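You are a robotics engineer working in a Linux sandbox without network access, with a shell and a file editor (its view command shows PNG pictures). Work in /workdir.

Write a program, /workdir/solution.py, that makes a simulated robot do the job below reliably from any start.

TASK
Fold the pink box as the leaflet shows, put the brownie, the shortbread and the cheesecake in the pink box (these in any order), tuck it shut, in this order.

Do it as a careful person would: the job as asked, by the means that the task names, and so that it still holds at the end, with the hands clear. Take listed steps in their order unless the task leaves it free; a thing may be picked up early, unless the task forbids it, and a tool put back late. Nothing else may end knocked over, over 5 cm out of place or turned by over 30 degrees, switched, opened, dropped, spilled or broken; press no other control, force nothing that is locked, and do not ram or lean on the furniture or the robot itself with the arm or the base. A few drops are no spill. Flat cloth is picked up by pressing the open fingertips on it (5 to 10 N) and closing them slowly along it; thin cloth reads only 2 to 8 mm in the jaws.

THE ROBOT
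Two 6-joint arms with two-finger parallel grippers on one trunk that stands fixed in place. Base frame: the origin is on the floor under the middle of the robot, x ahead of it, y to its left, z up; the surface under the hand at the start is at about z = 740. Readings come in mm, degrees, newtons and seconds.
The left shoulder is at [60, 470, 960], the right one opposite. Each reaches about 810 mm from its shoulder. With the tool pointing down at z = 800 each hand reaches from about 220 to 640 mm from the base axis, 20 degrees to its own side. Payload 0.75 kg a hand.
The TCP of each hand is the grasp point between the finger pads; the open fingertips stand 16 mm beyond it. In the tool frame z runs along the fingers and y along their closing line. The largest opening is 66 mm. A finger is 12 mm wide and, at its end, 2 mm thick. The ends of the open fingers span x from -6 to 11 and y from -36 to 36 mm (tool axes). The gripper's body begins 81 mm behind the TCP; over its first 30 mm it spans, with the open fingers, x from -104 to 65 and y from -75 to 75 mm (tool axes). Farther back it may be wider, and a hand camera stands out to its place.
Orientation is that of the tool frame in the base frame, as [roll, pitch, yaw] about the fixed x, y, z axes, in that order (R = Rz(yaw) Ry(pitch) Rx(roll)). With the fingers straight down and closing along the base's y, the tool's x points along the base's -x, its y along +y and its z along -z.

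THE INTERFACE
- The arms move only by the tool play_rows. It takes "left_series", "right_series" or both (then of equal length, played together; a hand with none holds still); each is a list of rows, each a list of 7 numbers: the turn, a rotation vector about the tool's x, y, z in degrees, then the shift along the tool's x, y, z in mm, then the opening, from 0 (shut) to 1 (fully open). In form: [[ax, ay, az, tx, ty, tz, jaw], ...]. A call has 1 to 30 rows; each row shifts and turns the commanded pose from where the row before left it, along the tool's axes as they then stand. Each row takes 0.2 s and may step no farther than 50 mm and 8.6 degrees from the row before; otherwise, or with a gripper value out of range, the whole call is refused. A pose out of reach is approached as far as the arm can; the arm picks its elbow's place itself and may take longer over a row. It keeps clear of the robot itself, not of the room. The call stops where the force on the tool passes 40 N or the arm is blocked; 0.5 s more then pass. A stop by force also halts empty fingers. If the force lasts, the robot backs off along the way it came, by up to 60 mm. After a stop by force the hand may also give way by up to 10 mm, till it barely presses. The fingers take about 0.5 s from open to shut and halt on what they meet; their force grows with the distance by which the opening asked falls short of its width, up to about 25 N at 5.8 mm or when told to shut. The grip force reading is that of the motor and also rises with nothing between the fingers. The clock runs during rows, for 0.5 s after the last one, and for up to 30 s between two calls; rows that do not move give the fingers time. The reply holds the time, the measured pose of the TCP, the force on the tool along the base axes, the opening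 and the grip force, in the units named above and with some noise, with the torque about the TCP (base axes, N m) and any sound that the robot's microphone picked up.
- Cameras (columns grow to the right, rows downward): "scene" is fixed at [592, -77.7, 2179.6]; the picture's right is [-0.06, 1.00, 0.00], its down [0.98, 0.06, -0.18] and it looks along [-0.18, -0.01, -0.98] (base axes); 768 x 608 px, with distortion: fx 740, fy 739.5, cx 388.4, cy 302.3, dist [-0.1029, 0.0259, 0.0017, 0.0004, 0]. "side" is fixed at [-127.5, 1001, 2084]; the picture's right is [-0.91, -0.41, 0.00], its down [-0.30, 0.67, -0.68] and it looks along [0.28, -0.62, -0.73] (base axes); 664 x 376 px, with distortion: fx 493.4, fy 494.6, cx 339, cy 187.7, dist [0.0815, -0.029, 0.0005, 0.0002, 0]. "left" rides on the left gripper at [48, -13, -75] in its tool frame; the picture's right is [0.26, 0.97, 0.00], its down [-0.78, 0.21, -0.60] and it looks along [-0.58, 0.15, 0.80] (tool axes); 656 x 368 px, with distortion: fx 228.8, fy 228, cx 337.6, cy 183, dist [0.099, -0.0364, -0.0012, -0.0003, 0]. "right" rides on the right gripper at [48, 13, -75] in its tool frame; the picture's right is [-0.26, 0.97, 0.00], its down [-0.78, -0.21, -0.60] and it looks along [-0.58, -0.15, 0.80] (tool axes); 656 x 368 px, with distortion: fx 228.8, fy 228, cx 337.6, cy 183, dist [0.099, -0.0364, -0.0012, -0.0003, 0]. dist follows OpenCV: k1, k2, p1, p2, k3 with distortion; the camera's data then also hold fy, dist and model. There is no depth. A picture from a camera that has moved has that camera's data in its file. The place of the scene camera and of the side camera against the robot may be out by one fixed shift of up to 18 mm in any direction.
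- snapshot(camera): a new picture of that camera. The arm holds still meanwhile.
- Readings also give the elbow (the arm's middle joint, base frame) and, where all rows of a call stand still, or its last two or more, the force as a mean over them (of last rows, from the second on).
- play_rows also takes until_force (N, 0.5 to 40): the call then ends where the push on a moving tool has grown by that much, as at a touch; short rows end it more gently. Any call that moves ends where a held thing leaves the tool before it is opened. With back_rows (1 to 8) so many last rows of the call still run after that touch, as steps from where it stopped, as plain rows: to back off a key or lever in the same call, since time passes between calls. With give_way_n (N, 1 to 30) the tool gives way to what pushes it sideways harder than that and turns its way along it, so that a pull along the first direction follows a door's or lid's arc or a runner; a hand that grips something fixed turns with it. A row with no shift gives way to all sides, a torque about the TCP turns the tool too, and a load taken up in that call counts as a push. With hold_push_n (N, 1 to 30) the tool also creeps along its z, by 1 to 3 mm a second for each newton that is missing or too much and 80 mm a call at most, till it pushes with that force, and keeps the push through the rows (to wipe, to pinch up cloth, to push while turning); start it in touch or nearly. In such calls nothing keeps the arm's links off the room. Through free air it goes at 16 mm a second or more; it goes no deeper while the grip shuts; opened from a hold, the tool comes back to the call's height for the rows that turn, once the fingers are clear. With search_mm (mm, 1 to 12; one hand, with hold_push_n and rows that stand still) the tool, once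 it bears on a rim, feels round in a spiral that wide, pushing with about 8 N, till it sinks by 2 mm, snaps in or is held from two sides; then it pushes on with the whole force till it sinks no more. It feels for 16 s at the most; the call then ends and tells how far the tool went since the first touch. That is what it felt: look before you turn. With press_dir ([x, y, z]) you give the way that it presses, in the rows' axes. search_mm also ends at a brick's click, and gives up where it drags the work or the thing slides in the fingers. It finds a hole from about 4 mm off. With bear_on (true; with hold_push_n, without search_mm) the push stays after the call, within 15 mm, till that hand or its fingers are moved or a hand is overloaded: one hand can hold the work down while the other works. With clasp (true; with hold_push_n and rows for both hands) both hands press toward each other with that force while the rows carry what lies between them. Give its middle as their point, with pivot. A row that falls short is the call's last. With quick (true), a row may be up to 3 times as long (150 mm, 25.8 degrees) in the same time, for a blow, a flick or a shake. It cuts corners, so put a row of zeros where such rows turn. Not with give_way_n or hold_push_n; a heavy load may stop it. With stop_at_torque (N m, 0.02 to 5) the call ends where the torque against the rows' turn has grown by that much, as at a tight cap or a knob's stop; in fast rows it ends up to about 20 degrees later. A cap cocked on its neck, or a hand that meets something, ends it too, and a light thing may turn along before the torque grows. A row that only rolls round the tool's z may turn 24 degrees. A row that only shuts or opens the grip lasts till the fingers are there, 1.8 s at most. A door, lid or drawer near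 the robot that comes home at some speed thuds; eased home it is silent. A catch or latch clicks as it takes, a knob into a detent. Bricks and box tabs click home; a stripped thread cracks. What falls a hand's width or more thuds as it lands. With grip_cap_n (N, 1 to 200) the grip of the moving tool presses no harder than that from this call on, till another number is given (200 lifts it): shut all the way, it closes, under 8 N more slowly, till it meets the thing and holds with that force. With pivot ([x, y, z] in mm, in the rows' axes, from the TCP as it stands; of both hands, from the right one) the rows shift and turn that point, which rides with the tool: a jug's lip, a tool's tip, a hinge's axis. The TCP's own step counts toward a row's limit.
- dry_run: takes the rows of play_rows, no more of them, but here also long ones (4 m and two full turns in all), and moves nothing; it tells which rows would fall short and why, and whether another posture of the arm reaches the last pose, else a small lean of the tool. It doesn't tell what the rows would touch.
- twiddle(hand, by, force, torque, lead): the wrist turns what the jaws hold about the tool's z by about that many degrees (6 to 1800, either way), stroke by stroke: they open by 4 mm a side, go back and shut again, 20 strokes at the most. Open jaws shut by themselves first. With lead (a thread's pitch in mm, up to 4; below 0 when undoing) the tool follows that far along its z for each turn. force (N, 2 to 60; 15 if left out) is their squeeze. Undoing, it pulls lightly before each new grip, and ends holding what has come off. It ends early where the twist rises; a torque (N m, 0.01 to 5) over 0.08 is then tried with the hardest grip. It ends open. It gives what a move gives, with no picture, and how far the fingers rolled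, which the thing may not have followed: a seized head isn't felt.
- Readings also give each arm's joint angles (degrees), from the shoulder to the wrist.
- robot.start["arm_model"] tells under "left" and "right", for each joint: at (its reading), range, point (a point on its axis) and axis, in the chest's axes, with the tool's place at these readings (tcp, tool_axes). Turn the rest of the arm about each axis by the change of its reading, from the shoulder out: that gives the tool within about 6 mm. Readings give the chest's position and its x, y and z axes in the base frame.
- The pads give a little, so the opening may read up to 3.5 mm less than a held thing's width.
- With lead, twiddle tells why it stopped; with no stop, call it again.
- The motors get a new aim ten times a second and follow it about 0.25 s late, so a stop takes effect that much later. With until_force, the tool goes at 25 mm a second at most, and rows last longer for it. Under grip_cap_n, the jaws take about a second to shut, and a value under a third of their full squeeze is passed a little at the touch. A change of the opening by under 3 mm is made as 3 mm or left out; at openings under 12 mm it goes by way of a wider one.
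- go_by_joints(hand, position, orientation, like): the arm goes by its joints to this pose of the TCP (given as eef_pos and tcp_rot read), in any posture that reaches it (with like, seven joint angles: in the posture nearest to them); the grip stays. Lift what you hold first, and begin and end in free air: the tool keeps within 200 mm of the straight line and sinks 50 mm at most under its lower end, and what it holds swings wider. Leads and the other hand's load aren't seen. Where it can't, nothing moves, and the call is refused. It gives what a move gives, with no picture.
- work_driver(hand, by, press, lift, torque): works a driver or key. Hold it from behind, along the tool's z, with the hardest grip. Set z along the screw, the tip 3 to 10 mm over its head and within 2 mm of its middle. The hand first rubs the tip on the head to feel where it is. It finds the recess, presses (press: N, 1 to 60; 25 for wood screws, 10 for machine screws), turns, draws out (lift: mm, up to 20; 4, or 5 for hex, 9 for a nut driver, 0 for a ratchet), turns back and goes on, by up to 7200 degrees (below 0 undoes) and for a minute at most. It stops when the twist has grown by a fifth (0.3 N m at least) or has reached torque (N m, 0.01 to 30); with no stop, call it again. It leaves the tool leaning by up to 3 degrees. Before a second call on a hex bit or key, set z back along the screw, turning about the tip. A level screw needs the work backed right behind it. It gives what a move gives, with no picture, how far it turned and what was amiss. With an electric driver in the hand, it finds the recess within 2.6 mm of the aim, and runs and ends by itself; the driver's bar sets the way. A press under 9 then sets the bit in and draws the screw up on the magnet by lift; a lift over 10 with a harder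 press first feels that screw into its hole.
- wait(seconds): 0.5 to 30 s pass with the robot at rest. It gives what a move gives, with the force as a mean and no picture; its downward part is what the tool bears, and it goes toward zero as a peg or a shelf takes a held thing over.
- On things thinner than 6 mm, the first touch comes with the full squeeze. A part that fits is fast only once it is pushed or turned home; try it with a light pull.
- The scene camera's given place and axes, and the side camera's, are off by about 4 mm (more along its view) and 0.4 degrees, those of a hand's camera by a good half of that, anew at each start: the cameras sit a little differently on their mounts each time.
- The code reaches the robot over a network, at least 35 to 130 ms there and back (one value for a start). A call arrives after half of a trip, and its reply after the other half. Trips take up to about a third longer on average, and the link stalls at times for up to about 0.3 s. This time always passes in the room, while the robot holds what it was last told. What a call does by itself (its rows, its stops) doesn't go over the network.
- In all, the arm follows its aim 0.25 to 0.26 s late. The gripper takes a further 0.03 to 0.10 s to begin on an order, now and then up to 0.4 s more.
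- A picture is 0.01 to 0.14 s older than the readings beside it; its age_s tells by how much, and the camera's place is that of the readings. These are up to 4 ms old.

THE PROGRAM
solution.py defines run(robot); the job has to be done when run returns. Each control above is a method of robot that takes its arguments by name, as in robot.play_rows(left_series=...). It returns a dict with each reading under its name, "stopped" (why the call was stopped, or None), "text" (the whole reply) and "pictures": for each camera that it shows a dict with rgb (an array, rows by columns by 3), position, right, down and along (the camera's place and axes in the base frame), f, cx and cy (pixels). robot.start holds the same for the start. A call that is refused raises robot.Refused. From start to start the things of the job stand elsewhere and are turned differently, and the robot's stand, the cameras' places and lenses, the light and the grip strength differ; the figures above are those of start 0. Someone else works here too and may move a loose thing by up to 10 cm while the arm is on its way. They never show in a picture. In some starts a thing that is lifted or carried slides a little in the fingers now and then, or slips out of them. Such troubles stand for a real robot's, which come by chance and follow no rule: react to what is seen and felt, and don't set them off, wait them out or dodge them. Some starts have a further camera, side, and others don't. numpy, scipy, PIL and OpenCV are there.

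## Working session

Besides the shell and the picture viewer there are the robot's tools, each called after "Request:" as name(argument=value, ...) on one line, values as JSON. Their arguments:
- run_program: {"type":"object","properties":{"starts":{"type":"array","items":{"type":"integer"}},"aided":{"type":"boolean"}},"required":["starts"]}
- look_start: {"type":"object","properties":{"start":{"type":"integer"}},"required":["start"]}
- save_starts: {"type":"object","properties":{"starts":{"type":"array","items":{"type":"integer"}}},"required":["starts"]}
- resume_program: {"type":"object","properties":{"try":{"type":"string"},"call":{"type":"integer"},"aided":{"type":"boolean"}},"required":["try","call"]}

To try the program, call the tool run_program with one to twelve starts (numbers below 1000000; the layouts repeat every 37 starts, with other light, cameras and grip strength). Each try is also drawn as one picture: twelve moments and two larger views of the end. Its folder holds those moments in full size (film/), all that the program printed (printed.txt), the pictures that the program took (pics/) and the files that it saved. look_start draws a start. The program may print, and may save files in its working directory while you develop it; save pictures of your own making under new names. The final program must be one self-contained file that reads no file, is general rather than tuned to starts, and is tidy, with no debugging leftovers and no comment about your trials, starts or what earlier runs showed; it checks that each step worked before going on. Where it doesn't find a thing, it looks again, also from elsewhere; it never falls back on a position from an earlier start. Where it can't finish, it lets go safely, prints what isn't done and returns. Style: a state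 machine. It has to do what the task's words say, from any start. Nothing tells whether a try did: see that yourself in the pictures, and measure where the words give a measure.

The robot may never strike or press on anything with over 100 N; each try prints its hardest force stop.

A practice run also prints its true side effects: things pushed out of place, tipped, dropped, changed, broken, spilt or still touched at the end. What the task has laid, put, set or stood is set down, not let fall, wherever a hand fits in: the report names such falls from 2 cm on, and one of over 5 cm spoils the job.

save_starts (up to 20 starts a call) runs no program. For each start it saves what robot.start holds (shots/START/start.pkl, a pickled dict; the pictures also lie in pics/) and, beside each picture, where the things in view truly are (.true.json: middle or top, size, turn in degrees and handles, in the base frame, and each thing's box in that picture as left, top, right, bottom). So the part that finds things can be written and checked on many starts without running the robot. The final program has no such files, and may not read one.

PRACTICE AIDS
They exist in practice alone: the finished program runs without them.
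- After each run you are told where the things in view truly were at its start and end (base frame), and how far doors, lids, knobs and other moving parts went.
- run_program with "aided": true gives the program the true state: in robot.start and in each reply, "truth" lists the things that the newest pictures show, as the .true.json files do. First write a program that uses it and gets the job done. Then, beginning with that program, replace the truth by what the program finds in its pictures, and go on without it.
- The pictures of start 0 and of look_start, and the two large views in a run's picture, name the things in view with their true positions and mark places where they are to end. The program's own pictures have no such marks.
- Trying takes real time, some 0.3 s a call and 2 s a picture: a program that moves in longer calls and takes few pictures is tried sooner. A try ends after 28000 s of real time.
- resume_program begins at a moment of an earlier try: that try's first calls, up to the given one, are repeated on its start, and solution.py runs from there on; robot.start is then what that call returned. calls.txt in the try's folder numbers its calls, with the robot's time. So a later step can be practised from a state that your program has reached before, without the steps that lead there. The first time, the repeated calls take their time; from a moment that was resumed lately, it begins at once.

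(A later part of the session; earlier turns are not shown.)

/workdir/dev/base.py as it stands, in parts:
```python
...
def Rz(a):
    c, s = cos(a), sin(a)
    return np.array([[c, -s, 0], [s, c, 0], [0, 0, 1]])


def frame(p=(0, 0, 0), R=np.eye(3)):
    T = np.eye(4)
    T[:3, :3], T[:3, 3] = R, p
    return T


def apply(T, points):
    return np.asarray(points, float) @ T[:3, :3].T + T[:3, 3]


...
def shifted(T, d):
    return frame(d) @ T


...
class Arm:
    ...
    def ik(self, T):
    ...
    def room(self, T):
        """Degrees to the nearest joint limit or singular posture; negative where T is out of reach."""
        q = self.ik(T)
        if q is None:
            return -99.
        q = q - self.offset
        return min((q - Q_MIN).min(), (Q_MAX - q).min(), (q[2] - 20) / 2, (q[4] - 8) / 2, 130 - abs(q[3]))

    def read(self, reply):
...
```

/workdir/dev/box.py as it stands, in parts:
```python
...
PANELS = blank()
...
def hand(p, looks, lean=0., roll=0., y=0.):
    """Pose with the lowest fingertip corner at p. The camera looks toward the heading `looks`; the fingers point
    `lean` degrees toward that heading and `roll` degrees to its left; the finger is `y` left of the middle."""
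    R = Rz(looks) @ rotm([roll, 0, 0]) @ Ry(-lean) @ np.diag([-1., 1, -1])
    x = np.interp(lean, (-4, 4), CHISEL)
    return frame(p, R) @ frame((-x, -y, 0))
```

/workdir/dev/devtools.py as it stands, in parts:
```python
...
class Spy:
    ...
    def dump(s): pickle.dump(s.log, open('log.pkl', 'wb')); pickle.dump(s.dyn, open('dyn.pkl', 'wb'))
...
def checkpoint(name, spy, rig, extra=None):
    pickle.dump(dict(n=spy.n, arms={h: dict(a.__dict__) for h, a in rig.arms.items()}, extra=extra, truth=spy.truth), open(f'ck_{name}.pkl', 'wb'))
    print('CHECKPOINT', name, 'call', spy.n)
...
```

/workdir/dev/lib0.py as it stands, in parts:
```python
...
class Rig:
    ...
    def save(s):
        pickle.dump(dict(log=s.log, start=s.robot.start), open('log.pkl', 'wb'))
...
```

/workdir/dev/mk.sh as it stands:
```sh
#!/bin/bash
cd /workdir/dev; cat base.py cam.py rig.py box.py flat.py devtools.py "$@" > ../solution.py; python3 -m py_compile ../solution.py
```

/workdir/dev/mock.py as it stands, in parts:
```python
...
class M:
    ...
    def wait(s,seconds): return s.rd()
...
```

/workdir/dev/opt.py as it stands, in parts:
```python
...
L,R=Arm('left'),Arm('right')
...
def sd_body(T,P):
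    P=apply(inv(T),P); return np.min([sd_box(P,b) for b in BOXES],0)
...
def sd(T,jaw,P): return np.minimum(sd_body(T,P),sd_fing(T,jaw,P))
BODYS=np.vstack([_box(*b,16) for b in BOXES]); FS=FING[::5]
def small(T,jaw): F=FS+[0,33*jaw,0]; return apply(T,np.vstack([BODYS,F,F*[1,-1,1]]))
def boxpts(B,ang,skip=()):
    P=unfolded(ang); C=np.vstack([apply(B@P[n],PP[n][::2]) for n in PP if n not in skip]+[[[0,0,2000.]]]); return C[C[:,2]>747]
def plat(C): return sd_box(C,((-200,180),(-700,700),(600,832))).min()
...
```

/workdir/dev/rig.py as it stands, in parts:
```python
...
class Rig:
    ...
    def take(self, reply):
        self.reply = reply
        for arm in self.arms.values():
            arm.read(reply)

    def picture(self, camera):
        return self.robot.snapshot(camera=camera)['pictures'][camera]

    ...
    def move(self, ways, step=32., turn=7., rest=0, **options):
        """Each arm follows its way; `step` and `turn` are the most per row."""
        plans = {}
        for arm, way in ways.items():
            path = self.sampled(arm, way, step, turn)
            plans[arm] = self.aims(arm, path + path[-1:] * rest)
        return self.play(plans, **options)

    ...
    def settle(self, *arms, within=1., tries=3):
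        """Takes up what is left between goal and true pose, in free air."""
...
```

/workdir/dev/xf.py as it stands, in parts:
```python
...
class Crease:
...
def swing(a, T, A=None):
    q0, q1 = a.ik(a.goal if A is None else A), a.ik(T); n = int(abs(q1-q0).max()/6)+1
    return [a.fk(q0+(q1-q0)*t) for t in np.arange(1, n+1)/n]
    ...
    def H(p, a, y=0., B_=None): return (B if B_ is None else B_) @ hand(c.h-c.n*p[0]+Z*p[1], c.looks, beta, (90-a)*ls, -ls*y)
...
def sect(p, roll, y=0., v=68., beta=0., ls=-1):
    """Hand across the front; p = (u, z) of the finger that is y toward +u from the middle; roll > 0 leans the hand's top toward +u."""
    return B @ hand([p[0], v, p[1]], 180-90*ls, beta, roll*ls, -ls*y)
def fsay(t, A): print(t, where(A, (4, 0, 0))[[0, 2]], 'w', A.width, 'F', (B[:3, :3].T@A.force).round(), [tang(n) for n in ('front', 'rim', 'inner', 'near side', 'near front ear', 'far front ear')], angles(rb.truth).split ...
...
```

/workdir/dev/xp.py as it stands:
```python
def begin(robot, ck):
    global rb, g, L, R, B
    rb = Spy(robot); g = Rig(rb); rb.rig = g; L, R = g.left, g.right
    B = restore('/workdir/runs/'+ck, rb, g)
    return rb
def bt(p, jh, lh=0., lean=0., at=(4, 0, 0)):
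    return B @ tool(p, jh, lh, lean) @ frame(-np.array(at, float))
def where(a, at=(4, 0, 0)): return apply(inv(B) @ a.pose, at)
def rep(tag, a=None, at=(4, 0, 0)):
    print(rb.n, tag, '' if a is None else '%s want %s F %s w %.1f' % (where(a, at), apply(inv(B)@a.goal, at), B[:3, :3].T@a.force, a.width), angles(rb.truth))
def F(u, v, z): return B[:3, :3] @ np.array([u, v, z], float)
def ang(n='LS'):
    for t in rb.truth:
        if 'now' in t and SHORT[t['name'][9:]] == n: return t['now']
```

Request:
resume_program(try="049_start23", call=242, aided=true)

```text
start 23: the program ran to its end; ended at 665 s after 17 calls; force stops 0; side effects: none; picture: runs/050_start23/film.png
truly, at the start (base frame, mm): pink box middle [396.0, -62.0, 741.0], turned 178.0 degrees; brownie middle [436.0, 206.0, 751.0], turned -148.0 degrees; pink box inside top [396.0, -64.0, 743.0], turned 178.0 degrees; shortbread middle [308.0, 267.0, 749.0], turned -5.0 degrees; cheesecake middle [529.0, 270.0, 751.0], turned 179.0 degrees; pink box right side middle [279.0, -57.0, 741.0], turned to 0.0 degrees (shut 90.0, open 0.0); pink box front wall middle [401.0, 60.0, 741.0], turned to -0.0 degrees (shut 90.0, open 0.0); pink box back wall middle [391.0, -184.0, 741.0], turned to -0.0 degrees (shut 90.0, open 0.0); pink box right front ear middle [284.0, 65.0, 741.0], turned to -0.0 degrees (shut 90.0, open 0.0); pink box right back ear middle [274.0, -179.0, 741.0], turned to 0.0 degrees (shut 90.0, open 0.0); pink box wall top middle [402.0, 89.0, 741.0], turned to -0.0 degrees (shut 90.0, open 0.0); pink box left side middle [513.0, -67.0, 741.0], turned to 0.0 degrees (shut 90.0, open 0.0); pink box inner wall middle [404.0, 117.0, 741.0], turned to 0.0 degrees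 (shut 90.0, open 0.0); pink box left front ear middle [518.0, 55.0, 741.0], turned to -0.0 degrees (shut 90.0, open 0.0); pink box left back ear middle [508.0, -189.0, 741.0], turned to 0.0 degrees (shut 90.0, open 0.0); pink box lid middle [386.0, -301.0, 741.0], turned to 0.0 degrees (shut 90.0, open 0.0)
truly, at the end (base frame, mm): pink box middle [368.0, 162.0, 759.0], turned 175.0 degrees; brownie middle [436.0, 206.0, 751.0], turned -148.0 degrees; pink box inside top [368.0, 160.0, 761.0], turned 175.0 degrees; shortbread middle [308.0, 267.0, 749.0], turned -5.0 degrees; cheesecake middle [529.0, 270.0, 751.0], turned 179.0 degrees; pink box inner wall middle [374.0, 263.0, 823.0], turned to 72.1 degrees (shut 90.0, open 0.0); pink box wall top middle [376.0, 287.0, 812.0], turned to 34.4 degrees (shut 90.0, open 0.0); pink box right front ear middle [309.0, 262.0, 792.0], turned to 82.5 degrees (shut 90.0, open 0.0); pink box front wall middle [376.0, 272.0, 787.0], turned to 51.0 degrees (shut 90.0, open 0.0); pink box right side middle [273.0, 168.0, 780.0], turned to 82.6 degrees (shut 90.0, open 0.0); pink box left front ear middle [440.0, 251.0, 799.0], turned to 81.1 degrees (shut 90.0, open 0.0); pink box lid flap middle [340.0, -189.0, 747.0], turned to 0.9 degrees (shut 90.0, open 0.0); pink box left side middle [461.0, 152.0, 790.0], turned to 82.2 degrees (shut 90.0, open 0.0); pink box right back ear middle [292.0, 67.0, 777.0], turned to 79.3 degrees (shut 90.0, open 0.0); pink box lid middle [349.0, -77.0, 748.0], turned to 1.9 degrees (shut 90.0, open 0.0); pink box left back ear middle [428.0, 49.0, 784.0], turned to 64.4 degrees (shut 90.0, open 0.0)
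truly, parts that move: pink box right side turns from 90 (shut) to 0 (open) degrees: 0 at the start, 0 to 88.1 on the way, 82.6 at the end; pink box front wall turns from 90 (shut) to 0 (open) degrees: -0 at the start, -0 to 90.5 on the way, 51 at the end; pink box back wall turns from 90 (shut) to 0 (open) degrees: -0 at the start, -1.2 to 1.9 on the way, 1.4 at the end; pink box right front ear turns from 90 (shut) to 0 (open) degrees: -0 at the start, -0 to 90.9 on the way, 82.5 at the end; pink box right back ear turns from 90 (shut) to 0 (open) degrees: 0 at the start, 0 to 79.5 on the way, 79.3 at the end; pink box wall top turns from 90 (shut) to 0 (open) degrees: -0 at the start, -0 to 64 on the way, 34.4 at the end; pink box left side turns from 90 (shut) to 0 (open) degrees: 0 at the start, 0 to 88.1 on the way, 82.2 at the end; pink box inner wall turns from 90 (shut) to 0 (open) degrees: 0 at the start, 0 to 123.7 on the way, 72.1 at the end
above [95.5 68.6] w 0.0 F [  8. -11.  -3.] [90.5, 59.0, 120.4, 87.9, 90.0, 90.0]  [383, -90, 742] y-178 t0;
press [93.8 59.8] w 0.0 F [-4.  5. 11.] [90.5, 59.3, 120.2, 87.9, 90.0, 90.0]  [383, -89, 742] y-178 t0;
light [93.7 29.9] w 8.6 F [-4. -2. -3.] [90.5, 60.3, 119.2, 88.0, 90.0, 90.0]  [383, -89, 742] y-178 t0;
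press [93.8 59.4] w 0.0 F [-1.  3. 20.] [90.5, 61.1, 118.4, 88.0, 90.0, 90.0]  [383, -89, 742] y-179 t0;
held [94.  59.4] w 0.0 F [-1.  2. 20.] [90.4, 61.5, 118.1, 88.0, 90.0, 90.0]  [383, -89, 742] y-179 t0;
held [87.4 51.8] w 0.0 F [-5.  4. 17.] [90.3, 64.0, 115.7, 88.1, 89.8, 89.8]  [383, -88, 743] y-179 t1;
CHECKPOINT q call 251
open [95.8 29.8] w 15.0 F [ 1. -1.  0.] [89.4, 55.8, 110.9, 87.5, 89.6, 89.6]  [383, -85, 742] y-178 t0;
shut [96.2 29.8] w 8.3 F [-0. -0. -0.] [90.5, 59.6, 119.9, 87.9, 90.0, 90.0]  [385, -86, 742] y-178 t0;
open [95.9 30. ] w 26.6 F [3. 2. 0.] [88.8, 51.2, 107.0, 87.5, 89.5, 89.5]  [384, -85, 742] y-178 t0;
off [ 91.5 100.4] w 0.0 F [-1.  2. -3.] [88.2, 49.2, 101.8, 87.3, 89.4, 89.4]  [384, -82, 742] y-178 t0;
free [96.6 83.1] w 26.9 F [ 1. -1. -4.] [87.4, 46.7, 97.1, 87.1, 89.3, 89.3]  [381, -75, 776] y-178 t8;
CHECKPOINT a call 259
```

```bash
cd /workdir; cat > dev/f10.py <<'E'
def run(robot):
    global B
    begin(robot, '049_start23/ck_p.pkl')
    A = L; H = R
    g.move({H: [H.goal, shifted(H.goal, [0, 0, 10]), B@hand([20, -45, 8], -6, 35)]}, step=10); g.picture('right'); fsay('r', H)
    g.move({H: [B@hand([45, -50, 8], 10, 42)]}, step=10); g.picture('right'); g.picture('left'); fsay('r', H)
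    for t in rb.truth: print(t)
    g.move({A: [(A.goal, 16/66)]}, rest=6); fsay('open', A); g.picture('right')
    rb.dump()
E
dev/mk.sh xp.py xf.py f10.py; python3 dev/mock.py; cat > /tmp/t.py <<'E'
exec(open('/workdir/dev/opt.py').read())
B=frame([385,-90,740],Rz(90)); A={'far side':80,'near side':80,**{n:78 for n in PANELS if 'ear' in n}}
TL=B@hand([93.5,68,30],270,10,0)
for T in (B@hand([20,-45,8],-6,35),B@hand([45,-50,8],10,42)): print(round(sd(TL,.15,small(T,.5)).min()),round(sd(T,.5,boxpts(B,{**A,'front':90,'rim':90,'inner':90})).min()))
E
python3 /tmp/t.py
```

```text
mock ok

10 14
10 -2
```

```bash
cd /workdir; sed -i 's/B@hand(\[20, -45, 8\], -6, 35)/B@hand([10, -48, 8], -6, 35)/; s/B@hand(\[45, -50, 8\], 10, 42)/B@hand([30, -55, 8], 14, 42)/' dev/f10.py; dev/mk.sh xp.py xf.py f10.py; python3 dev/mock.py
```

```text
mock ok
```

Request:
resume_program(try="049_start23", call=242, aided=true)

```text
start 23: the program ran to its end; ended at 623 s after 7 calls; force stops 0; side effects: treat box front is still touched; treat box inner is still touched; treat box left side is still touched; picture: runs/051_start23/film.png
truly, at the start (base frame, mm): pink box middle [396.0, -62.0, 741.0], turned 178.0 degrees; brownie middle [436.0, 206.0, 751.0], turned -148.0 degrees; pink box inside top [396.0, -64.0, 743.0], turned 178.0 degrees; shortbread middle [308.0, 267.0, 749.0], turned -5.0 degrees; cheesecake middle [529.0, 270.0, 751.0], turned 179.0 degrees; pink box right side middle [279.0, -57.0, 741.0], turned to 0.0 degrees (shut 90.0, open 0.0); pink box front wall middle [401.0, 60.0, 741.0], turned to -0.0 degrees (shut 90.0, open 0.0); pink box back wall middle [391.0, -184.0, 741.0], turned to -0.0 degrees (shut 90.0, open 0.0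); pink box right front ear middle [284.0, 65.0, 741.0], turned to -0.0 degrees (shut 90.0, open 0.0); pink box right back ear middle [274.0, -179.0, 741.0], turned to 0.0 degrees (shut 90.0, open 0.0); pink box wall top middle [402.0, 89.0, 741.0], turned to -0.0 degrees (shut 90.0, open 0.0); pink box left side middle [513.0, -67.0, 741.0], turned to 0.0 degrees (shut 90.0, open 0.0); pink box inner wall middle [404.0, 117.0, 741.0], turned to 0.0 degrees (shut 90.0, open 0.0); pink box left front ear middle [518.0, 55.0, 741.0], turned to -0.0 degrees (shut 90.0, open 0.0); pink box left back ear middle [508.0, -189.0, 741.0], turned to 0.0 degrees (shut 90.0, open 0.0); pink box lid middle [386.0, -301.0, 741.0], turned to 0.0 degrees (shut 90.0, open 0.0)
truly, at the end (base frame, mm): pink box middle [395.0, -79.0, 742.0], turned -176.0 degrees; brownie middle [436.0, 206.0, 751.0], turned -148.0 degrees; pink box inside top [395.0, -80.0, 743.0], turned -176.0 degrees; shortbread middle [308.0, 267.0, 749.0], turned -5.0 degrees; cheesecake middle [529.0, 270.0, 751.0], turned 179.0 degrees; pink box right front ear middle [324.0, 10.0, 769.0], turned to 89.6 degrees (shut 90.0, open 0.0); pink box left side middle [487.0, -72.0, 767.0], turned to 87.3 degrees (shut 90.0, open 0.0); pink box wall top middle [387.0, 15.0, 795.0], turned to 49.4 degrees (shut 90.0, open 0.0); pink box inner wall middle [388.0, 7.0, 773.0], turned to 116.8 degrees (shut 90.0, open 0.0); pink box front wall middle [387.0, 18.0, 767.0], turned to 89.8 degrees (shut 90.0, open 0.0); pink box right side middle [302.0, -86.0, 767.0], turned to 87.3 degrees (shut 90.0, open 0.0); pink box left back ear middle [469.0, -179.0, 768.0], turned to 64.4 degrees (shut 90.0, open 0.0); pink box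 back wall middle [404.0, -201.0, 742.0], turned to 0.0 degrees (shut 90.0, open 0.0); pink box right back ear middle [338.0, -182.0, 768.0], turned to 79.4 degrees (shut 90.0, open 0.0); pink box lid middle [413.0, -317.0, 742.0], turned to -0.0 degrees (shut 90.0, open 0.0); pink box left lid wing middle [520.0, -313.0, 742.0], turned to 0.6 degrees (shut 90.0, open 0.0)
truly, parts that move: pink box right side turns from 90 (shut) to 0 (open) degrees: 0 at the start, 0 to 87.8 on the way, 87.3 at the end; pink box front wall turns from 90 (shut) to 0 (open) degrees: -0 at the start, -0 to 90.5 on the way, 89.8 at the end; pink box back wall turns from 90 (shut) to 0 (open) degrees: -0 at the start, -0.2 to 0.1 on the way, 0 at the end; pink box right front ear turns from 90 (shut) to 0 (open) degrees: -0 at the start, -0 to 90.9 on the way, 89.6 at the end; pink box right back ear turns from 90 (shut) to 0 (open) degrees: 0 at the start, 0 to 79.5 on the way, 79.4 at the end; pink box wall top turns from 90 (shut) to 0 (open) degrees: -0 at the start, -0 to 59.1 on the way, 49.4 at the end; pink box left side turns from 90 (shut) to 0 (open) degrees: 0 at the start, 0 to 87.8 on the way, 87.3 at the end; pink box inner wall turns from 90 (shut) to 0 (open) degrees: 0 at the start, 0 to 123.7 on the way, 116.8 at the end
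0], 'size': [65.0, 40.0, 19.0], 'yaw': -5.0, 'tilt': 0, 'foot_top_z': [740.0, 759.0]}
{'name': 'cheesecake', 'centre': [529.0, 270.0, 751.0], 'size': [65.0, 42.0, 23.0], 'yaw': 179.0, 'tilt': 0, 'foot_top_z': [740.0, 763.0]}
{'name': 'pink box right front ear', 'centre': [324.0, 6.0, 768.0], 'handles': [[347.0, 8.0, 765.0]], 'moves': 'turns', 'axis': [0.04, 0.0, -1.0], 'pivot': [295.0, 4.0, 768.0], 'now': 90.0, 'shut_open': [90.0, 0.0]}
{'name': 'pink box left side', 'centre': [486.0, -75.0, 767.0], 'moves': 'turns', 'axis': [0.08, -1.0, 0.0], 'pivot': [486.0, -75.0, 741.0], 'now': 87.8, 'shut_open': [90.0, 0.0]}
{'name': 'pink box wall top', 'centre': [387.0, 11.0, 794.0], 'moves': 'turns', 'axis': [1.0, 0.08, 0.0], 'pivot': [387.0, 14.0, 792.0], 'now': 59.1, 'shut_open': [90.0, 0.0]}
{'name': 'pink box inner wall', 'centre': [387.0, 8.0, 771.0], 'handles': [[387.0, 8.0, 754.0]], 'moves': 'turns', 'axis': [1.0, 0.08, 0.0], 'pivot': [387.0, 8.0, 796.0], 'now': 120.3, 'shut_open': [90.0, 0.0]}
{'name': 'pink box front wall', 'centre': [387.0, 14.0, 767.0], 'moves': 'turns', 'axis': [1.0, 0.08, 0.0], 'pivot': [387.0, 14.0, 741.0], 'now': 90.5, 'shut_open': [90.0, 0.0]}
{'name': 'pink box right side', 'centre': [302.0, -89.0, 767.0], 'moves': 'turns', 'axis': [-0.08, 1.0, 0.0], 'pivot': [303.0, -89.0, 741.0], 'now': 87.8, 'shut_open': [90.0, 0.0]}
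{'name': 'pink box left back ear', 'centre': [469.0, -182.0, 768.0], 'handles': [[450.0, -193.0, 759.0]], 'moves': 'turns', 'axis': [-0.04, 0.0, -1.0], 'pivot': [494.0, -168.0, 768.0], 'now': 64.4, 'shut_open': [90.0, 0.0]}
{'name': 'pink box back wall', 'centre': [404.0, -204.0, 742.0], 'moves': 'turns', 'axis': [-1.0, -0.08, 0.0], 'pivot': [402.0, -178.0, 741.0], 'now': 0.0, 'shut_open': [90.0, 0.0]}
{'name': 'pink box right back ear', 'centre': [338.0, -185.0, 768.0], 'handles': [[360.0, -187.0, 765.0]], 'moves': 'turns', 'axis': [-0.04, 0.0, 1.0], 'pivot': [309.0, -182.0, 768.0], 'now': 79.5, 'shut_open': [90.0, 0.0]}
{'name': 'pink box lid', 'centre': [413.0, -321.0, 742.0], 'moves': 'turns', 'axis': [-1.0, -0.08, 0.0], 'pivot': [406.0, -229.0, 742.0], 'now': -0.0, 'shut_open': [90.0, 0.0]}
{'name': 'pink box left lid wing', 'centre': [520.0, -316.0, 742.0], 'handles': [[536.0, -326.0, 742.0]], 'moves': 'turns', 'axis': [0.08, -1.0, 0.0], 'pivot': [500.0, -314.0, 742.0], 'now': 0.6, 'shut_open': [90.0, 0.0]}
open [98.  28.9] w 15.5 F [-4. -3. -1.] [89.8, 49.4, 116.8, 87.3, 89.6, 0.0]  [395, -79, 742] y-176 t0;
```

```bash
cd /workdir; ls runs/051_start23/pics; python3 - <<'E'
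from PIL import Image
import glob
f=sorted(glob.glob('/workdir/runs/051_start23/pics/*right.png'))[-3:]
ims=[Image.open(x) for x in f]
W=Image.new('RGB',(1312,736*1))
W.paste(ims[0],(0,0)); W.paste(ims[1],(656,0)); W.paste(ims[2],(0,368)); W.paste(Image.open(sorted(glob.glob('/workdir/runs/051_start23/pics/*left.png'))[-1]),(656,368)); W.save('/tmp/m.png')
E
```

```text
300_right.json
300_right.png
302_right.json
302_right.png
303_left.json
303_left.png
305_right.json
305_right.png
```

View /tmp/m.png

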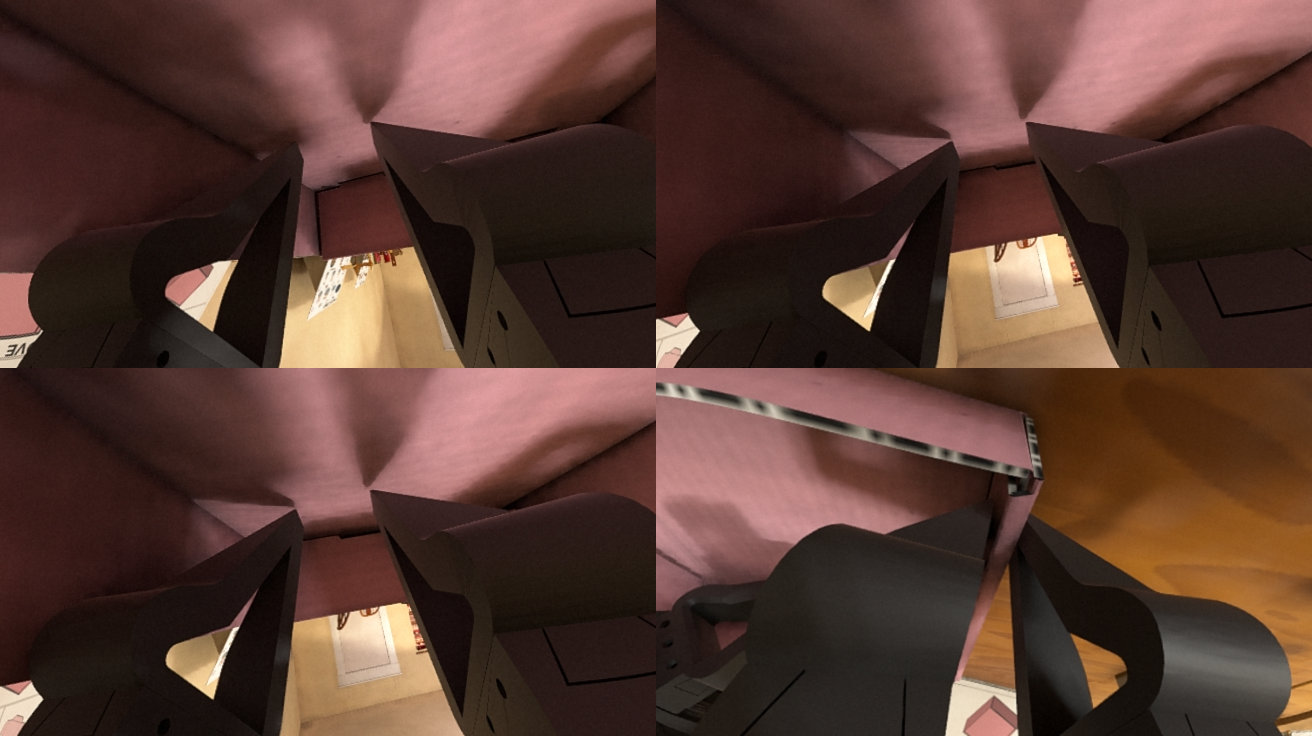

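```bash
cd /workdir; python3 - <<'E'
from PIL import Image
import numpy as np
W=Image.new('RGB',(1200,600))
for i,(f,b) in enumerate((('300',(290,160,410,220)),('302',(285,145,405,205)),('305',(285,145,405,205)),('300',(440,95,560,155)))):
    a=np.array(Image.open(f'/workdir/runs/051_start23/pics/{f}_right.png').crop(b).rotate(180).resize((600,300),Image.BICUBIC)).astype(float)
    W.paste(Image.fromarray((255*(a/255)**.6).astype('uint8')),(600*(i%2),300*(i//2)))
W.save('/tmp/m.png')
E
```

```text
(no output)
```

View /tmp/m.png

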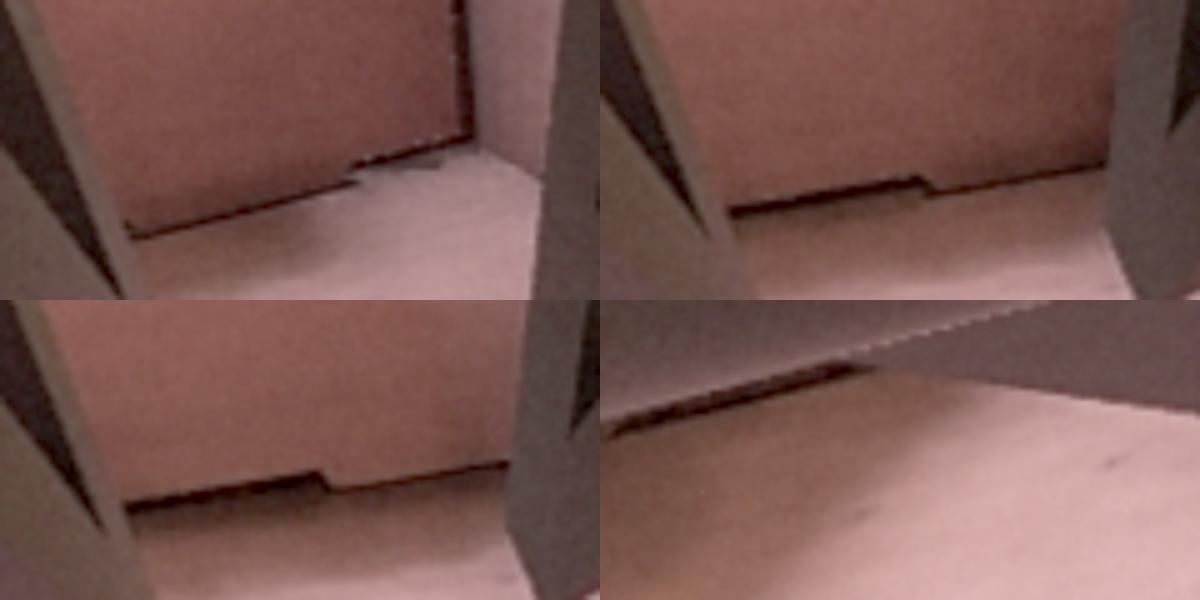

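```bash
cd /workdir; cat > /tmp/t.py <<'E'
exec(open('/workdir/dev/opt.py').read())
np.set_printoptions(precision=0,suppress=True,linewidth=200)
B=frame([385,-90,740],Rz(90)); A={'far side':88,'near side':88,**{n:78 for n in PANELS if 'ear' in n},'front':90,'rim':90,'inner':90}
TL=B@hand([93.5,68,30],270,10,0)
for ls in (1,-1):
  for v in (-45,-60):
    for ro in (50,58):
      for yaw in (0,15):
        T=B@hand([105,v,58],180-90*ls+yaw,0,-ro*ls)
        print(ls,v,ro,yaw,'hh',round(sd(TL,.15,small(T,0)).min()),'box',round(sd_body(T,boxpts(B,A)).min()),'tab',round(apply(T,BODYS)[:,2].min()-740),round(R.room(T)),R.ik(T))
E
python3 /tmp/t.py
```

```text
1 -45 50 0 hh -11 box 18 tab 55 11 [ 41.  45.  84.  73.  37. 164.]
1 -45 50 15 hh -5 box 5 tab 55 10 [ 38.  51.  72.  62.  53. 165.]
1 -45 58 0 hh -10 box 17 tab 38 16 [ 40.  47.  87.  90.  41. 148.]
1 -45 58 15 hh 5 box -9 tab 38 17 [ 37.  53.  74.  73.  55. 154.]
1 -60 50 0 hh -3 box 5 tab 55 8 [ 40.  47.  81.  71.  38. 167.]
1 -60 50 15 hh 9 box 2 tab 55 8 [ 37.  53.  68.  60.  54. 167.]
1 -60 58 0 hh -3 box 2 tab 38 17 [ 38.  49.  84.  87.  42. 151.]
1 -60 58 15 hh 14 box -10 tab 38 15 [ 36.  55.  69.  71.  57. 157.]
-1 -45 50 0 hh -10 box 15 tab 55 15 [ 41.  46.  82.  72.  38. -14.]
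-1 -45 50 15 hh -2 box 5 tab 55 17 [ 38.  53.  69.  61.  54. -14.]
-1 -45 58 0 hh -3 box 14 tab 38 17 [ 39.  48.  85.  88.  41. -31.]
-1 -45 58 15 hh 4 box -9 tab 38 16 [ 36.  54.  71.  72.  56. -24.]
-1 -60 50 0 hh 3 box 4 tab 55 16 [ 39.  48.  79.  69.  39. -12.]
-1 -60 50 15 hh 12 box 2 tab 55 15 [ 37.  55.  64.  59.  56. -12.]
-1 -60 58 0 hh 6 box -1 tab 38 17 [ 38.  49.  82.  85.  42. -28.]
-1 -60 58 15 hh 17 box -10 tab 38 13 [ 35.  57.  66.  70.  58. -21.]
```

```bash
cd /workdir; cat > /tmp/t.py <<'E'
exec(open('/workdir/dev/opt.py').read())
np.set_printoptions(precision=0,suppress=True,linewidth=200)
B=frame([385,-90,740],Rz(90)); A={'far side':88,'near side':88,**{n:78 for n in PANELS if 'ear' in n},'front':90,'rim':90,'inner':90}; BP=boxpts(B,A)
for lv,beta in ((68,18),(66,24)):
  TL=B@hand([93.5,lv,30],270,beta,0); print('L',round(L.room(TL)),round(plat(small(TL,1))),round(sd(TL,.15,boxpts(B,{'near side':88})).min()))
  for v in (-40,-55):
    for ro in (52,58):
      for yaw in (0,8):
        ls=-1; T=B@hand([105,v,58],180-90*ls+yaw,0,-ro*ls)
        print(v,ro,yaw,'hh',round(sd(TL,.15,small(T,0)).min()),'box',round(sd_body(T,BP).min()),round(R.room(T)),end=' | ')
    print()
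E
python3 /tmp/t.py
```

```text
L 23 56 10
-40 52 0 hh 1 box 19 15 | -40 52 8 hh 5 box 2 19 | -40 58 0 hh 3 box 19 17 | -40 58 8 hh 8 box 1 20 | 
-55 52 0 hh 15 box 4 16 | -55 52 8 hh 19 box -1 19 | -55 58 0 hh 15 box 4 17 | -55 58 8 hh 22 box -10 18 | 
L 22 47 8
-40 52 0 hh 12 box 19 15 | -40 52 8 hh 16 box 2 19 | -40 58 0 hh 13 box 19 17 | -40 58 8 hh 17 box 1 20 | 
-55 52 0 hh 27 box 4 16 | -55 52 8 hh 31 box -1 19 | -55 58 0 hh 27 box 4 17 | -55 58 8 hh 32 box -10 18 | 
```

```bash
cd /workdir; cat > dev/f10.py <<'E'
def run(robot):
    global B
    begin(robot, '049_start23/ck_p.pkl')
    A = L; H = R
    S = lambda z: sect((93.5, z), 0, v=66, beta=24)
    g.move({A: [(A.goal, 18/66)]}, rest=2); g.move({A: [S(28)]}, turn=3); g.move({A: [(S(28), 0)]}, rest=15); fsay('repinched', A)
    P = lambda z, u=105: B@hand([u, -45, z], 270, 0, 54)
    g.move({H: [H.goal, shifted(H.goal, [0, 0, 10]), shifted(H.goal, [0, 0, 90])]})
    g.move({H: [(T, 0) for T in swing(H, P(105, 20))]+[P(80, 90), P(70)]}); g.settle(H); fsay('above', H)
    checkpoint('q', rb, g, B)
    g.move({H: [P(60), (P(57), 0, (0, 0, -10))]}, step=3, rest=3); fsay('press', H)
    g.move({H: [(P(54), 0, (0, 0, -24))]}, step=3, rest=8); fsay('press', H)
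    g.move({A: [(A.goal, 14/66)]}, rest=10); fsay('open', A)
    for k in range(3): g.take(rb.wait(seconds=4)); fsay('held', H)
    g.move({A: [(A.goal, 0)]}, rest=10, grip_cap_n=8); fsay('light', A)
    for k in range(2): g.take(rb.wait(seconds=4)); fsay('held', H)
    g.move({A: [(A.goal, 0)]}, rest=10, grip_cap_n=200); fsay('shut', A)
    g.move({A: [(A.goal, .4), A.goal]}, rest=3); fsay('open', A)
    checkpoint('a', rb, g, B); rb.dump()
E
dev/mk.sh xp.py xf.py f10.py; python3 dev/mock.py
```

```text
mock ok
```

Request:
resume_program(try="049_start23", call=242, aided=true)

```text
start 23: the program ran to its end; ended at 672 s after 18 calls; force stops 0; side effects: treat box roll is still touched; picture: runs/052_start23/film.png
truly, at the start (base frame, mm): pink box middle [396.0, -62.0, 741.0], turned 178.0 degrees; brownie middle [436.0, 206.0, 751.0], turned -148.0 degrees; pink box inside top [396.0, -64.0, 743.0], turned 178.0 degrees; shortbread middle [308.0, 267.0, 749.0], turned -5.0 degrees; cheesecake middle [529.0, 270.0, 751.0], turned 179.0 degrees; pink box right side middle [279.0, -57.0, 741.0], turned to 0.0 degrees (shut 90.0, open 0.0); pink box front wall middle [401.0, 60.0, 741.0], turned to -0.0 degrees (shut 90.0, open 0.0); pink box back wall middle [391.0, -184.0, 741.0], turned to -0.0 degrees (shut 90.0, open 0.0); pink box right front ear middle [284.0, 65.0, 741.0], turned to -0.0 degrees (shut 90.0, open 0.0); pink box right back ear middle [274.0, -179.0, 741.0], turned to 0.0 degrees (shut 90.0, open 0.0); pink box wall top middle [402.0, 89.0, 741.0], turned to -0.0 degrees (shut 90.0, open 0.0); pink box left side middle [513.0, -67.0, 741.0], turned to 0.0 degrees (shut 90.0, open 0.0); pink box inner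 wall middle [404.0, 117.0, 741.0], turned to 0.0 degrees (shut 90.0, open 0.0); pink box left front ear middle [518.0, 55.0, 741.0], turned to -0.0 degrees (shut 90.0, open 0.0); pink box left back ear middle [508.0, -189.0, 741.0], turned to 0.0 degrees (shut 90.0, open 0.0); pink box lid middle [386.0, -301.0, 741.0], turned to 0.0 degrees (shut 90.0, open 0.0)
truly, at the end (base frame, mm): pink box middle [383.0, -88.0, 741.0], turned -179.0 degrees; brownie middle [436.0, 206.0, 751.0], turned -148.0 degrees; pink box inside top [383.0, -90.0, 743.0], turned -179.0 degrees; shortbread middle [308.0, 267.0, 749.0], turned -5.0 degrees; cheesecake middle [529.0, 270.0, 751.0], turned 179.0 degrees; pink box right front ear middle [318.0, 4.0, 768.0], turned to 89.6 degrees (shut 90.0, open 0.0); pink box wall top middle [381.0, 5.0, 794.0], turned to 69.7 degrees (shut 90.0, open 0.0); pink box inner wall middle [381.0, 2.0, 770.0], turned to 108.4 degrees (shut 90.0, open 0.0); pink box front wall middle [381.0, 9.0, 767.0], turned to 89.8 degrees (shut 90.0, open 0.0); pink box right side middle [291.0, -90.0, 767.0], turned to 88.3 degrees (shut 90.0, open 0.0); pink box left side middle [475.0, -86.0, 767.0], turned to 88.3 degrees (shut 90.0, open 0.0); pink box right back ear middle [321.0, -188.0, 768.0], turned to 79.4 degrees (shut 90.0, open 0.0); pink box left back ear middle [452.0, -192.0, 768.0], turned to 64.4 degrees (shut 90.0, open 0.0); pink box back wall middle [385.0, -210.0, 742.0], turned to 0.0 degrees (shut 90.0, open 0.0); box leaflet middle [741.0, 1.0, 873.0], turned -110.0 degrees; pink box lid middle [388.0, -327.0, 742.0], turned to -0.0 degrees (shut 90.0, open 0.0)
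truly, parts that move: pink box right side turns from 90 (shut) to 0 (open) degrees: 0 at the start, 0 to 88.4 on the way, 88.3 at the end; pink box front wall turns from 90 (shut) to 0 (open) degrees: -0 at the start, -0 to 90.5 on the way, 89.8 at the end; pink box back wall turns from 90 (shut) to 0 (open) degrees: -0 at the start, -0.7 to 0.1 on the way, 0 at the end; pink box right front ear turns from 90 (shut) to 0 (open) degrees: -0 at the start, -0 to 90.9 on the way, 89.6 at the end; pink box right back ear turns from 90 (shut) to 0 (open) degrees: 0 at the start, 0 to 79.5 on the way, 79.4 at the end; pink box wall top turns from 90 (shut) to 0 (open) degrees: -0 at the start, -0 to 70.2 on the way, 69.7 at the end; pink box left side turns from 90 (shut) to 0 (open) degrees: 0 at the start, 0 to 88.4 on the way, 88.3 at the end; pink box inner wall turns from 90 (shut) to 0 (open) degrees: 0 at the start, 0 to 123.7 on the way, 108.4 at the end
repinched [92.9 30.5] w 7.8 F [-8. -2.  0.] [90.5, 58.0, 121.3, 87.8, 90.0, 90.0]  [384, -90, 741] y-178 t0;
above [105.1  69.3] w 0.0 F [-3.  5.  1.] [90.5, 58.8, 120.6, 87.9, 90.0, 90.0]  [383, -89, 742] y-179 t0;
CHECKPOINT q call 249
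press [105.3  55.4] w 0.0 F [-1.  4.  8.] [90.5, 59.0, 120.5, 87.9, 90.0, 90.0]  [383, -89, 742] y-179 t0;
press [105.7  55.3] w 0.0 F [-4.  5. 19.] [90.5, 59.6, 119.9, 88.0, 90.0, 90.0]  [383, -89, 742] y-179 t0;
open [94.3 30.9] w 14.2 F [-0. -1. -1.] [89.9, 63.5, 107.4, 88.0, 89.6, 89.6]  [383, -88, 742] y-179 t0;
held [105.9  54.8] w 0.0 F [-1.  3. 17.] [89.7, 64.9, 104.3, 88.1, 89.6, 89.6]  [382, -88, 742] y-179 t0;
held [106.1  54.8] w 0.0 F [-1.  2. 18.] [89.6, 65.3, 103.7, 88.1, 89.6, 89.6]  [382, -88, 742] y-179 t0;
held [106.1  54.5] w 0.0 F [-0.  1. 16.] [89.4, 68.2, 101.1, 88.1, 89.6, 89.6]  [382, -88, 742] y-179 t0;
light [95.4 31.2] w 11.2 F [ 2.  0. -0.] [89.5, 70.2, 104.5, 88.2, 89.8, 89.8]  [382, -88, 742] y-179 t0;
held [106.1  54.2] w 0.0 F [-1.  2. 17.] [89.5, 70.2, 104.7, 88.2, 89.8, 89.8]  [382, -88, 742] y-179 t0;
held [106.1  54.2] w 0.0 F [-0.  1. 16.] [89.6, 70.1, 104.8, 88.2, 89.8, 89.8]  [383, -88, 742] y-179 t0;
shut [95.7 31. ] w 8.2 F [-4. -1.  0.] [90.0, 70.1, 110.0, 88.4, 89.6, 89.6]  [383, -88, 742] y-179 t0;
open [94.9 31.1] w 26.2 F [-2. -1. -1.] [89.8, 69.7, 108.4, 88.3, 89.6, 89.6]  [383, -88, 741] y-179 t0;
CHECKPOINT a call 260
```

```bash
cd /workdir; cat > dev/f10.py <<'E'
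def run(robot):
    global B
    begin(robot, '052_start23/ck_a.pkl')
    A = L; H = R
    P = lambda z, u=105: B@hand([u, -45, z], 270, 0, 54)
    g.move({A: [(A.goal, 1.)]}, rest=4); fsay('wide', H)
    for k in range(2): g.take(rb.wait(seconds=5)); fsay('held', H)
    g.move({H: [(P(52), 0, (0, 0, -32))]}, step=3, rest=8); fsay('press', H)
    for k in range(3): g.take(rb.wait(seconds=5)); fsay('held', H)
    g.move({H: [(P(54), 0), P(62), P(75)]}, step=4, rest=8); fsay('off', H)
    g.take(rb.wait(seconds=5)); fsay('held', H); g.picture('right'); g.picture('left')
    checkpoint('a', rb, g, B); rb.dump()
E
dev/mk.sh xp.py xf.py f10.py; python3 dev/mock.py
```

```text
mock ok
```

Request:
resume_program(try="052_start23", call=260, aided=true)

```text
start 23: the program ran to its end; ended at 715 s after 11 calls; force stops 0; side effects: treat box inner is still touched; picture: runs/053_start23/film.png
truly, at the start (base frame, mm): pink box middle [396.0, -62.0, 741.0], turned 178.0 degrees; brownie middle [436.0, 206.0, 751.0], turned -148.0 degrees; pink box inside top [396.0, -64.0, 743.0], turned 178.0 degrees; shortbread middle [308.0, 267.0, 749.0], turned -5.0 degrees; cheesecake middle [529.0, 270.0, 751.0], turned 179.0 degrees; pink box right side middle [279.0, -57.0, 741.0], turned to 0.0 degrees (shut 90.0, open 0.0); pink box front wall middle [401.0, 60.0, 741.0], turned to -0.0 degrees (shut 90.0, open 0.0); pink box back wall middle [391.0, -184.0, 741.0], turned to -0.0 degrees (shut 90.0, open 0.0); pink box right front ear middle [284.0, 65.0, 741.0], turned to -0.0 degrees (shut 90.0, open 0.0); pink box right back ear middle [274.0, -179.0, 741.0], turned to 0.0 degrees (shut 90.0, open 0.0); pink box wall top middle [402.0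, 89.0, 741.0], turned to -0.0 degrees (shut 90.0, open 0.0); pink box left side middle [513.0, -67.0, 741.0], turned to 0.0 degrees (shut 90.0, open 0.0); pink box inner wall middle [404.0, 117.0, 741.0], turned to 0.0 degrees (shut 90.0, open 0.0); pink box left front ear middle [518.0, 55.0, 741.0], turned to -0.0 degrees (shut 90.0, open 0.0); pink box left back ear middle [508.0, -189.0, 741.0], turned to 0.0 degrees (shut 90.0, open 0.0); pink box lid middle [386.0, -301.0, 741.0], turned to 0.0 degrees (shut 90.0, open 0.0)
truly, at the end (base frame, mm): pink box middle [383.0, -89.0, 741.0], turned -179.0 degrees; brownie middle [436.0, 206.0, 751.0], turned -148.0 degrees; pink box inside top [383.0, -91.0, 743.0], turned -179.0 degrees; shortbread middle [308.0, 267.0, 749.0], turned -5.0 degrees; cheesecake middle [529.0, 270.0, 751.0], turned 179.0 degrees; pink box right front ear middle [317.0, 3.0, 769.0], turned to 89.2 degrees (shut 90.0, open 0.0); pink box wall top middle [381.0, 7.0, 795.0], turned to 50.6 degrees (shut 90.0, open 0.0); pink box inner wall middle [382.0, -14.0, 780.0], turned to 83.5 degrees (shut 90.0, open 0.0); pink box front wall middle [381.0, 9.0, 767.0], turned to 87.1 degrees (shut 90.0, open 0.0); pink box right side middle [289.0, -91.0, 767.0], turned to 85.6 degrees (shut 90.0, open 0.0); pink box left side middle [476.0, -87.0, 767.0], turned to 85.7 degrees (shut 90.0, open 0.0); pink box right back ear middle [319.0, -189.0, 769.0], turned to 79.4 degrees (shut 90.0, open 0.0); pink box left back ear middle [452.0, -193.0, 769.0], turned to 64.4 degrees (shut 90.0, open 0.0); pink box back wall middle [385.0, -211.0, 741.0], turned to 0.0 degrees (shut 90.0, open 0.0); box leaflet middle [741.0, 1.0, 873.0], turned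 -110.0 degrees; pink box right lid wing middle [280.0, -334.0, 742.0], turned to 0.5 degrees (shut 90.0, open 0.0)
truly, parts that move: pink box right side turns from 90 (shut) to 0 (open) degrees: 0 at the start, 0 to 88.4 on the way, 85.6 at the end; pink box front wall turns from 90 (shut) to 0 (open) degrees: -0 at the start, -0 to 90.5 on the way, 87.1 at the end; pink box back wall turns from 90 (shut) to 0 (open) degrees: -0 at the start, -0.7 to 0.1 on the way, 0 at the end; pink box right front ear turns from 90 (shut) to 0 (open) degrees: -0 at the start, -0 to 90.9 on the way, 89.2 at the end; pink box right back ear turns from 90 (shut) to 0 (open) degrees: 0 at the start, 0 to 79.5 on the way, 79.4 at the end; pink box wall top turns from 90 (shut) to 0 (open) degrees: -0 at the start, -0 to 70.2 on the way, 50.6 at the end; pink box left side turns from 90 (shut) to 0 (open) degrees: 0 at the start, 0 to 88.4 on the way, 85.7 at the end; pink box inner wall turns from 90 (shut) to 0 (open) degrees: 0 at the start, 0 to 123.7 on the way, 83.5 at the end
wide [106.3  54.6] w 0.0 F [ 0.  0. 17.] [89.8, 69.7, 108.4, 88.3, 89.6, 89.6]  [383, -88, 741] y-179 t0;
held [106.3  54.6] w 0.0 F [-1.  0. 17.] [89.8, 69.7, 108.1, 88.3, 89.6, 89.6]  [383, -88, 741] y-179 t0;
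held [106.4  54.6] w 0.0 F [-0. -0. 16.] [89.8, 69.8, 107.8, 88.3, 89.6, 89.6]  [383, -88, 741] y-179 t0;
press [106.4  54.4] w 0.0 F [-2.  2. 24.] [89.7, 70.1, 107.3, 88.3, 89.6, 89.6]  [383, -88, 741] y-179 t0;
held [106.5  54.4] w 0.0 F [-2.  2. 25.] [89.7, 70.2, 107.0, 88.3, 89.6, 89.6]  [383, -88, 741] y-179 t0;
held [106.6  54.4] w 0.0 F [-1.  1. 24.] [89.7, 70.2, 106.6, 88.3, 89.6, 89.6]  [383, -88, 741] y-179 t0;
held [106.7  54.4] w 0.0 F [-1.  1. 24.] [89.6, 70.2, 106.4, 88.3, 89.6, 89.6]  [383, -88, 741] y-179 t0;
off [103.5  70.6] w 0.0 F [ 4. -4. -4.] [87.2, 51.1, 83.5, 85.6, 89.2, 89.2]  [383, -89, 741] y-179 t0;
held [103.   71.2] w 0.0 F [ 2. -3. -3.] [87.1, 50.6, 83.5, 85.6, 89.2, 89.2]  [383, -89, 741] y-179 t0;
CHECKPOINT a call 271
```

```bash
cd /workdir; cat > dev/f10.py <<'E'
def run(robot):
    global B
    begin(robot, '052_start23/ck_a.pkl')
    A = L; H = R
    P = lambda z, u=105: B@hand([u, -45, z], 270, 0, 54)
    g.move({A: [(A.goal, 0)]}, rest=10, grip_cap_n=200); fsay('shut', A)
    g.move({H: [(P(52), 0, (0, 0, -30))]}, step=3, rest=8); fsay('press', H)
    for cap in (12, 8, 5, 3, 2):
        g.move({A: [(A.goal, 0)]}, rest=20, grip_cap_n=cap); fsay('cap %d %s' % (cap, g.reply['left_gripper_force']), A)
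    g.move({A: [(A.goal, 1.)]}, rest=4); fsay('wide', H)
    g.move({H: [(P(54), 0), P(62), P(75)]}, step=4, rest=8); fsay('off', H)
    checkpoint('a', rb, g, B); rb.dump()
E
dev/mk.sh xp.py xf.py f10.py; python3 dev/mock.py
```

```text
mock ok
```

Request:
resume_program(try="052_start23", call=260, aided=true)

```text
start 23: the program ran to its end; ended at 709 s after 9 calls; force stops 0; side effects: none; picture: runs/054_start23/film.png
truly, at the start (base frame, mm): pink box middle [396.0, -62.0, 741.0], turned 178.0 degrees; brownie middle [436.0, 206.0, 751.0], turned -148.0 degrees; pink box inside top [396.0, -64.0, 743.0], turned 178.0 degrees; shortbread middle [308.0, 267.0, 749.0], turned -5.0 degrees; cheesecake middle [529.0, 270.0, 751.0], turned 179.0 degrees; pink box right side middle [279.0, -57.0, 741.0], turned to 0.0 degrees (shut 90.0, open 0.0); pink box front wall middle [401.0, 60.0, 741.0], turned to -0.0 degrees (shut 90.0, open 0.0); pink box back wall middle [391.0, -184.0, 741.0], turned to -0.0 degrees (shut 90.0, open 0.0); pink box right front ear middle [284.0, 65.0, 741.0], turned to -0.0 degrees (shut 90.0, open 0.0); pink box right back ear middle [274.0, -179.0, 741.0], turned to 0.0 degrees (shut 90.0, open 0.0); pink box wall top middle [402.0, 89.0, 741.0], turned to -0.0 degrees (shut 90.0, open 0.0); pink box left side middle [513.0, -67.0, 741.0], turned to 0.0 degrees (shut 90.0, open 0.0); pink box inner wall middle [404.0, 117.0, 741.0], turned to 0.0 degrees (shut 90.0, open 0.0); pink box left front ear middle [518.0, 55.0, 741.0], turned to -0.0 degrees (shut 90.0, open 0.0); pink box left back ear middle [508.0, -189.0, 741.0], turned to 0.0 degrees (shut 90.0, open 0.0); pink box lid middle [386.0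, -301.0, 741.0], turned to 0.0 degrees (shut 90.0, open 0.0)
truly, at the end (base frame, mm): pink box middle [383.0, -88.0, 742.0], turned -179.0 degrees; brownie middle [436.0, 206.0, 751.0], turned -148.0 degrees; pink box inside top [383.0, -89.0, 743.0], turned -179.0 degrees; shortbread middle [308.0, 267.0, 749.0], turned -5.0 degrees; cheesecake middle [529.0, 270.0, 751.0], turned 179.0 degrees; pink box right front ear middle [319.0, 4.0, 768.0], turned to 89.6 degrees (shut 90.0, open 0.0); pink box wall top middle [381.0, 6.0, 793.0], turned to 75.4 degrees (shut 90.0, open 0.0); pink box inner wall middle [382.0, 2.0, 769.0], turned to 103.5 degrees (shut 90.0, open 0.0); pink box front wall middle [381.0, 9.0, 767.0], turned to 89.6 degrees (shut 90.0, open 0.0); pink box right side middle [291.0, -90.0, 767.0], turned to 88.6 degrees (shut 90.0, open 0.0); pink box left side middle [475.0, -86.0, 767.0], turned to 88.6 degrees (shut 90.0, open 0.0); pink box right back ear middle [321.0, -188.0, 768.0], turned to 79.4 degrees (shut 90.0, open 0.0); pink box left back ear middle [452.0, -192.0, 768.0], turned to 64.4 degrees (shut 90.0, open 0.0); pink box back wall middle [386.0, -210.0, 742.0], turned to -0.0 degrees (shut 90.0, open 0.0); box leaflet middle [741.0, 1.0, 873.0], turned -110.0 degrees; pink box right lid wing middle [281.0, -333.0, 742.0], turned to 0.5 degrees (shut 90.0, open 0.0)
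truly, parts that move: pink box right side turns from 90 (shut) to 0 (open) degrees: 0 at the start, 0 to 88.8 on the way, 88.6 at the end; pink box front wall turns from 90 (shut) to 0 (open) degrees: -0 at the start, -0 to 90 on the way, 89.6 at the end; pink box back wall turns from 90 (shut) to 0 (open) degrees: -0 at the start, -0.3 to -0 on the way, -0 at the end; pink box right front ear turns from 90 (shut) to 0 (open) degrees: -0 at the start, -0 to 89.6 on the way, 89.6 at the end; pink box right back ear turns from 90 (shut) to 0 (open) degrees: 0 at the start, 0 to 79.4 on the way, 79.4 at the end; pink box wall top turns from 90 (shut) to 0 (open) degrees: -0 at the start, -0 to 78.9 on the way, 75.4 at the end; pink box left side turns from 90 (shut) to 0 (open) degrees: 0 at the start, 0 to 88.8 on the way, 88.6 at the end; pink box inner wall turns from 90 (shut) to 0 (open) degrees: 0 at the start, 0 to 108.5 on the way, 103.5 at the end
shut [95.8 30.9] w 8.3 F [2. 1. 0.] [90.0, 71.7, 108.5, 88.4, 89.6, 0.0]  [383, -88, 742] y-179 t0;
press [106.1  54.3] w 0.0 F [-3.  2. 23.] [90.0, 71.7, 108.5, 88.4, 89.6, 0.0]  [383, -88, 742] y-179 t0;
cap 12 13.9 [95.5 30.8] w 8.6 F [-3. -0.  0.] [90.0, 72.4, 107.8, 88.5, 89.6, 0.0]  [383, -88, 742] y-179 t0;
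cap 8 10.1 [95.5 30.8] w 8.8 F [-2. -1. -1.] [90.0, 73.8, 106.5, 88.5, 89.6, 0.0]  [383, -88, 742] y-179 t0;
cap 5 7.2 [96.1 30.8] w 9.0 F [ 2.  1. -0.] [89.9, 76.9, 103.4, 88.7, 89.6, 0.0]  [383, -88, 742] y-179 t0;
cap 3 4.3 [95.9 30.8] w 9.3 F [-0.  0.  0.] [89.9, 78.3, 102.1, 88.7, 89.6, 0.0]  [383, -88, 742] y-179 t0;
cap 2 3.6 [95.9 30.8] w 9.3 F [ 0. -1. -0.] [89.9, 78.4, 102.0, 88.7, 89.6, 0.0]  [384, -88, 742] y-179 t0;
wide [106.4  53.2] w 0.0 F [-1.  2. 22.] [89.8, 78.9, 100.2, 88.8, 89.6, 0.0]  [384, -88, 742] y-179 t0;
off [103.6  71.5] w 0.0 F [ 4. -4. -4.] [89.6, 75.4, 103.5, 88.6, 89.6, 0.0]  [383, -88, 742] y-179 t0;
CHECKPOINT a call 269
```

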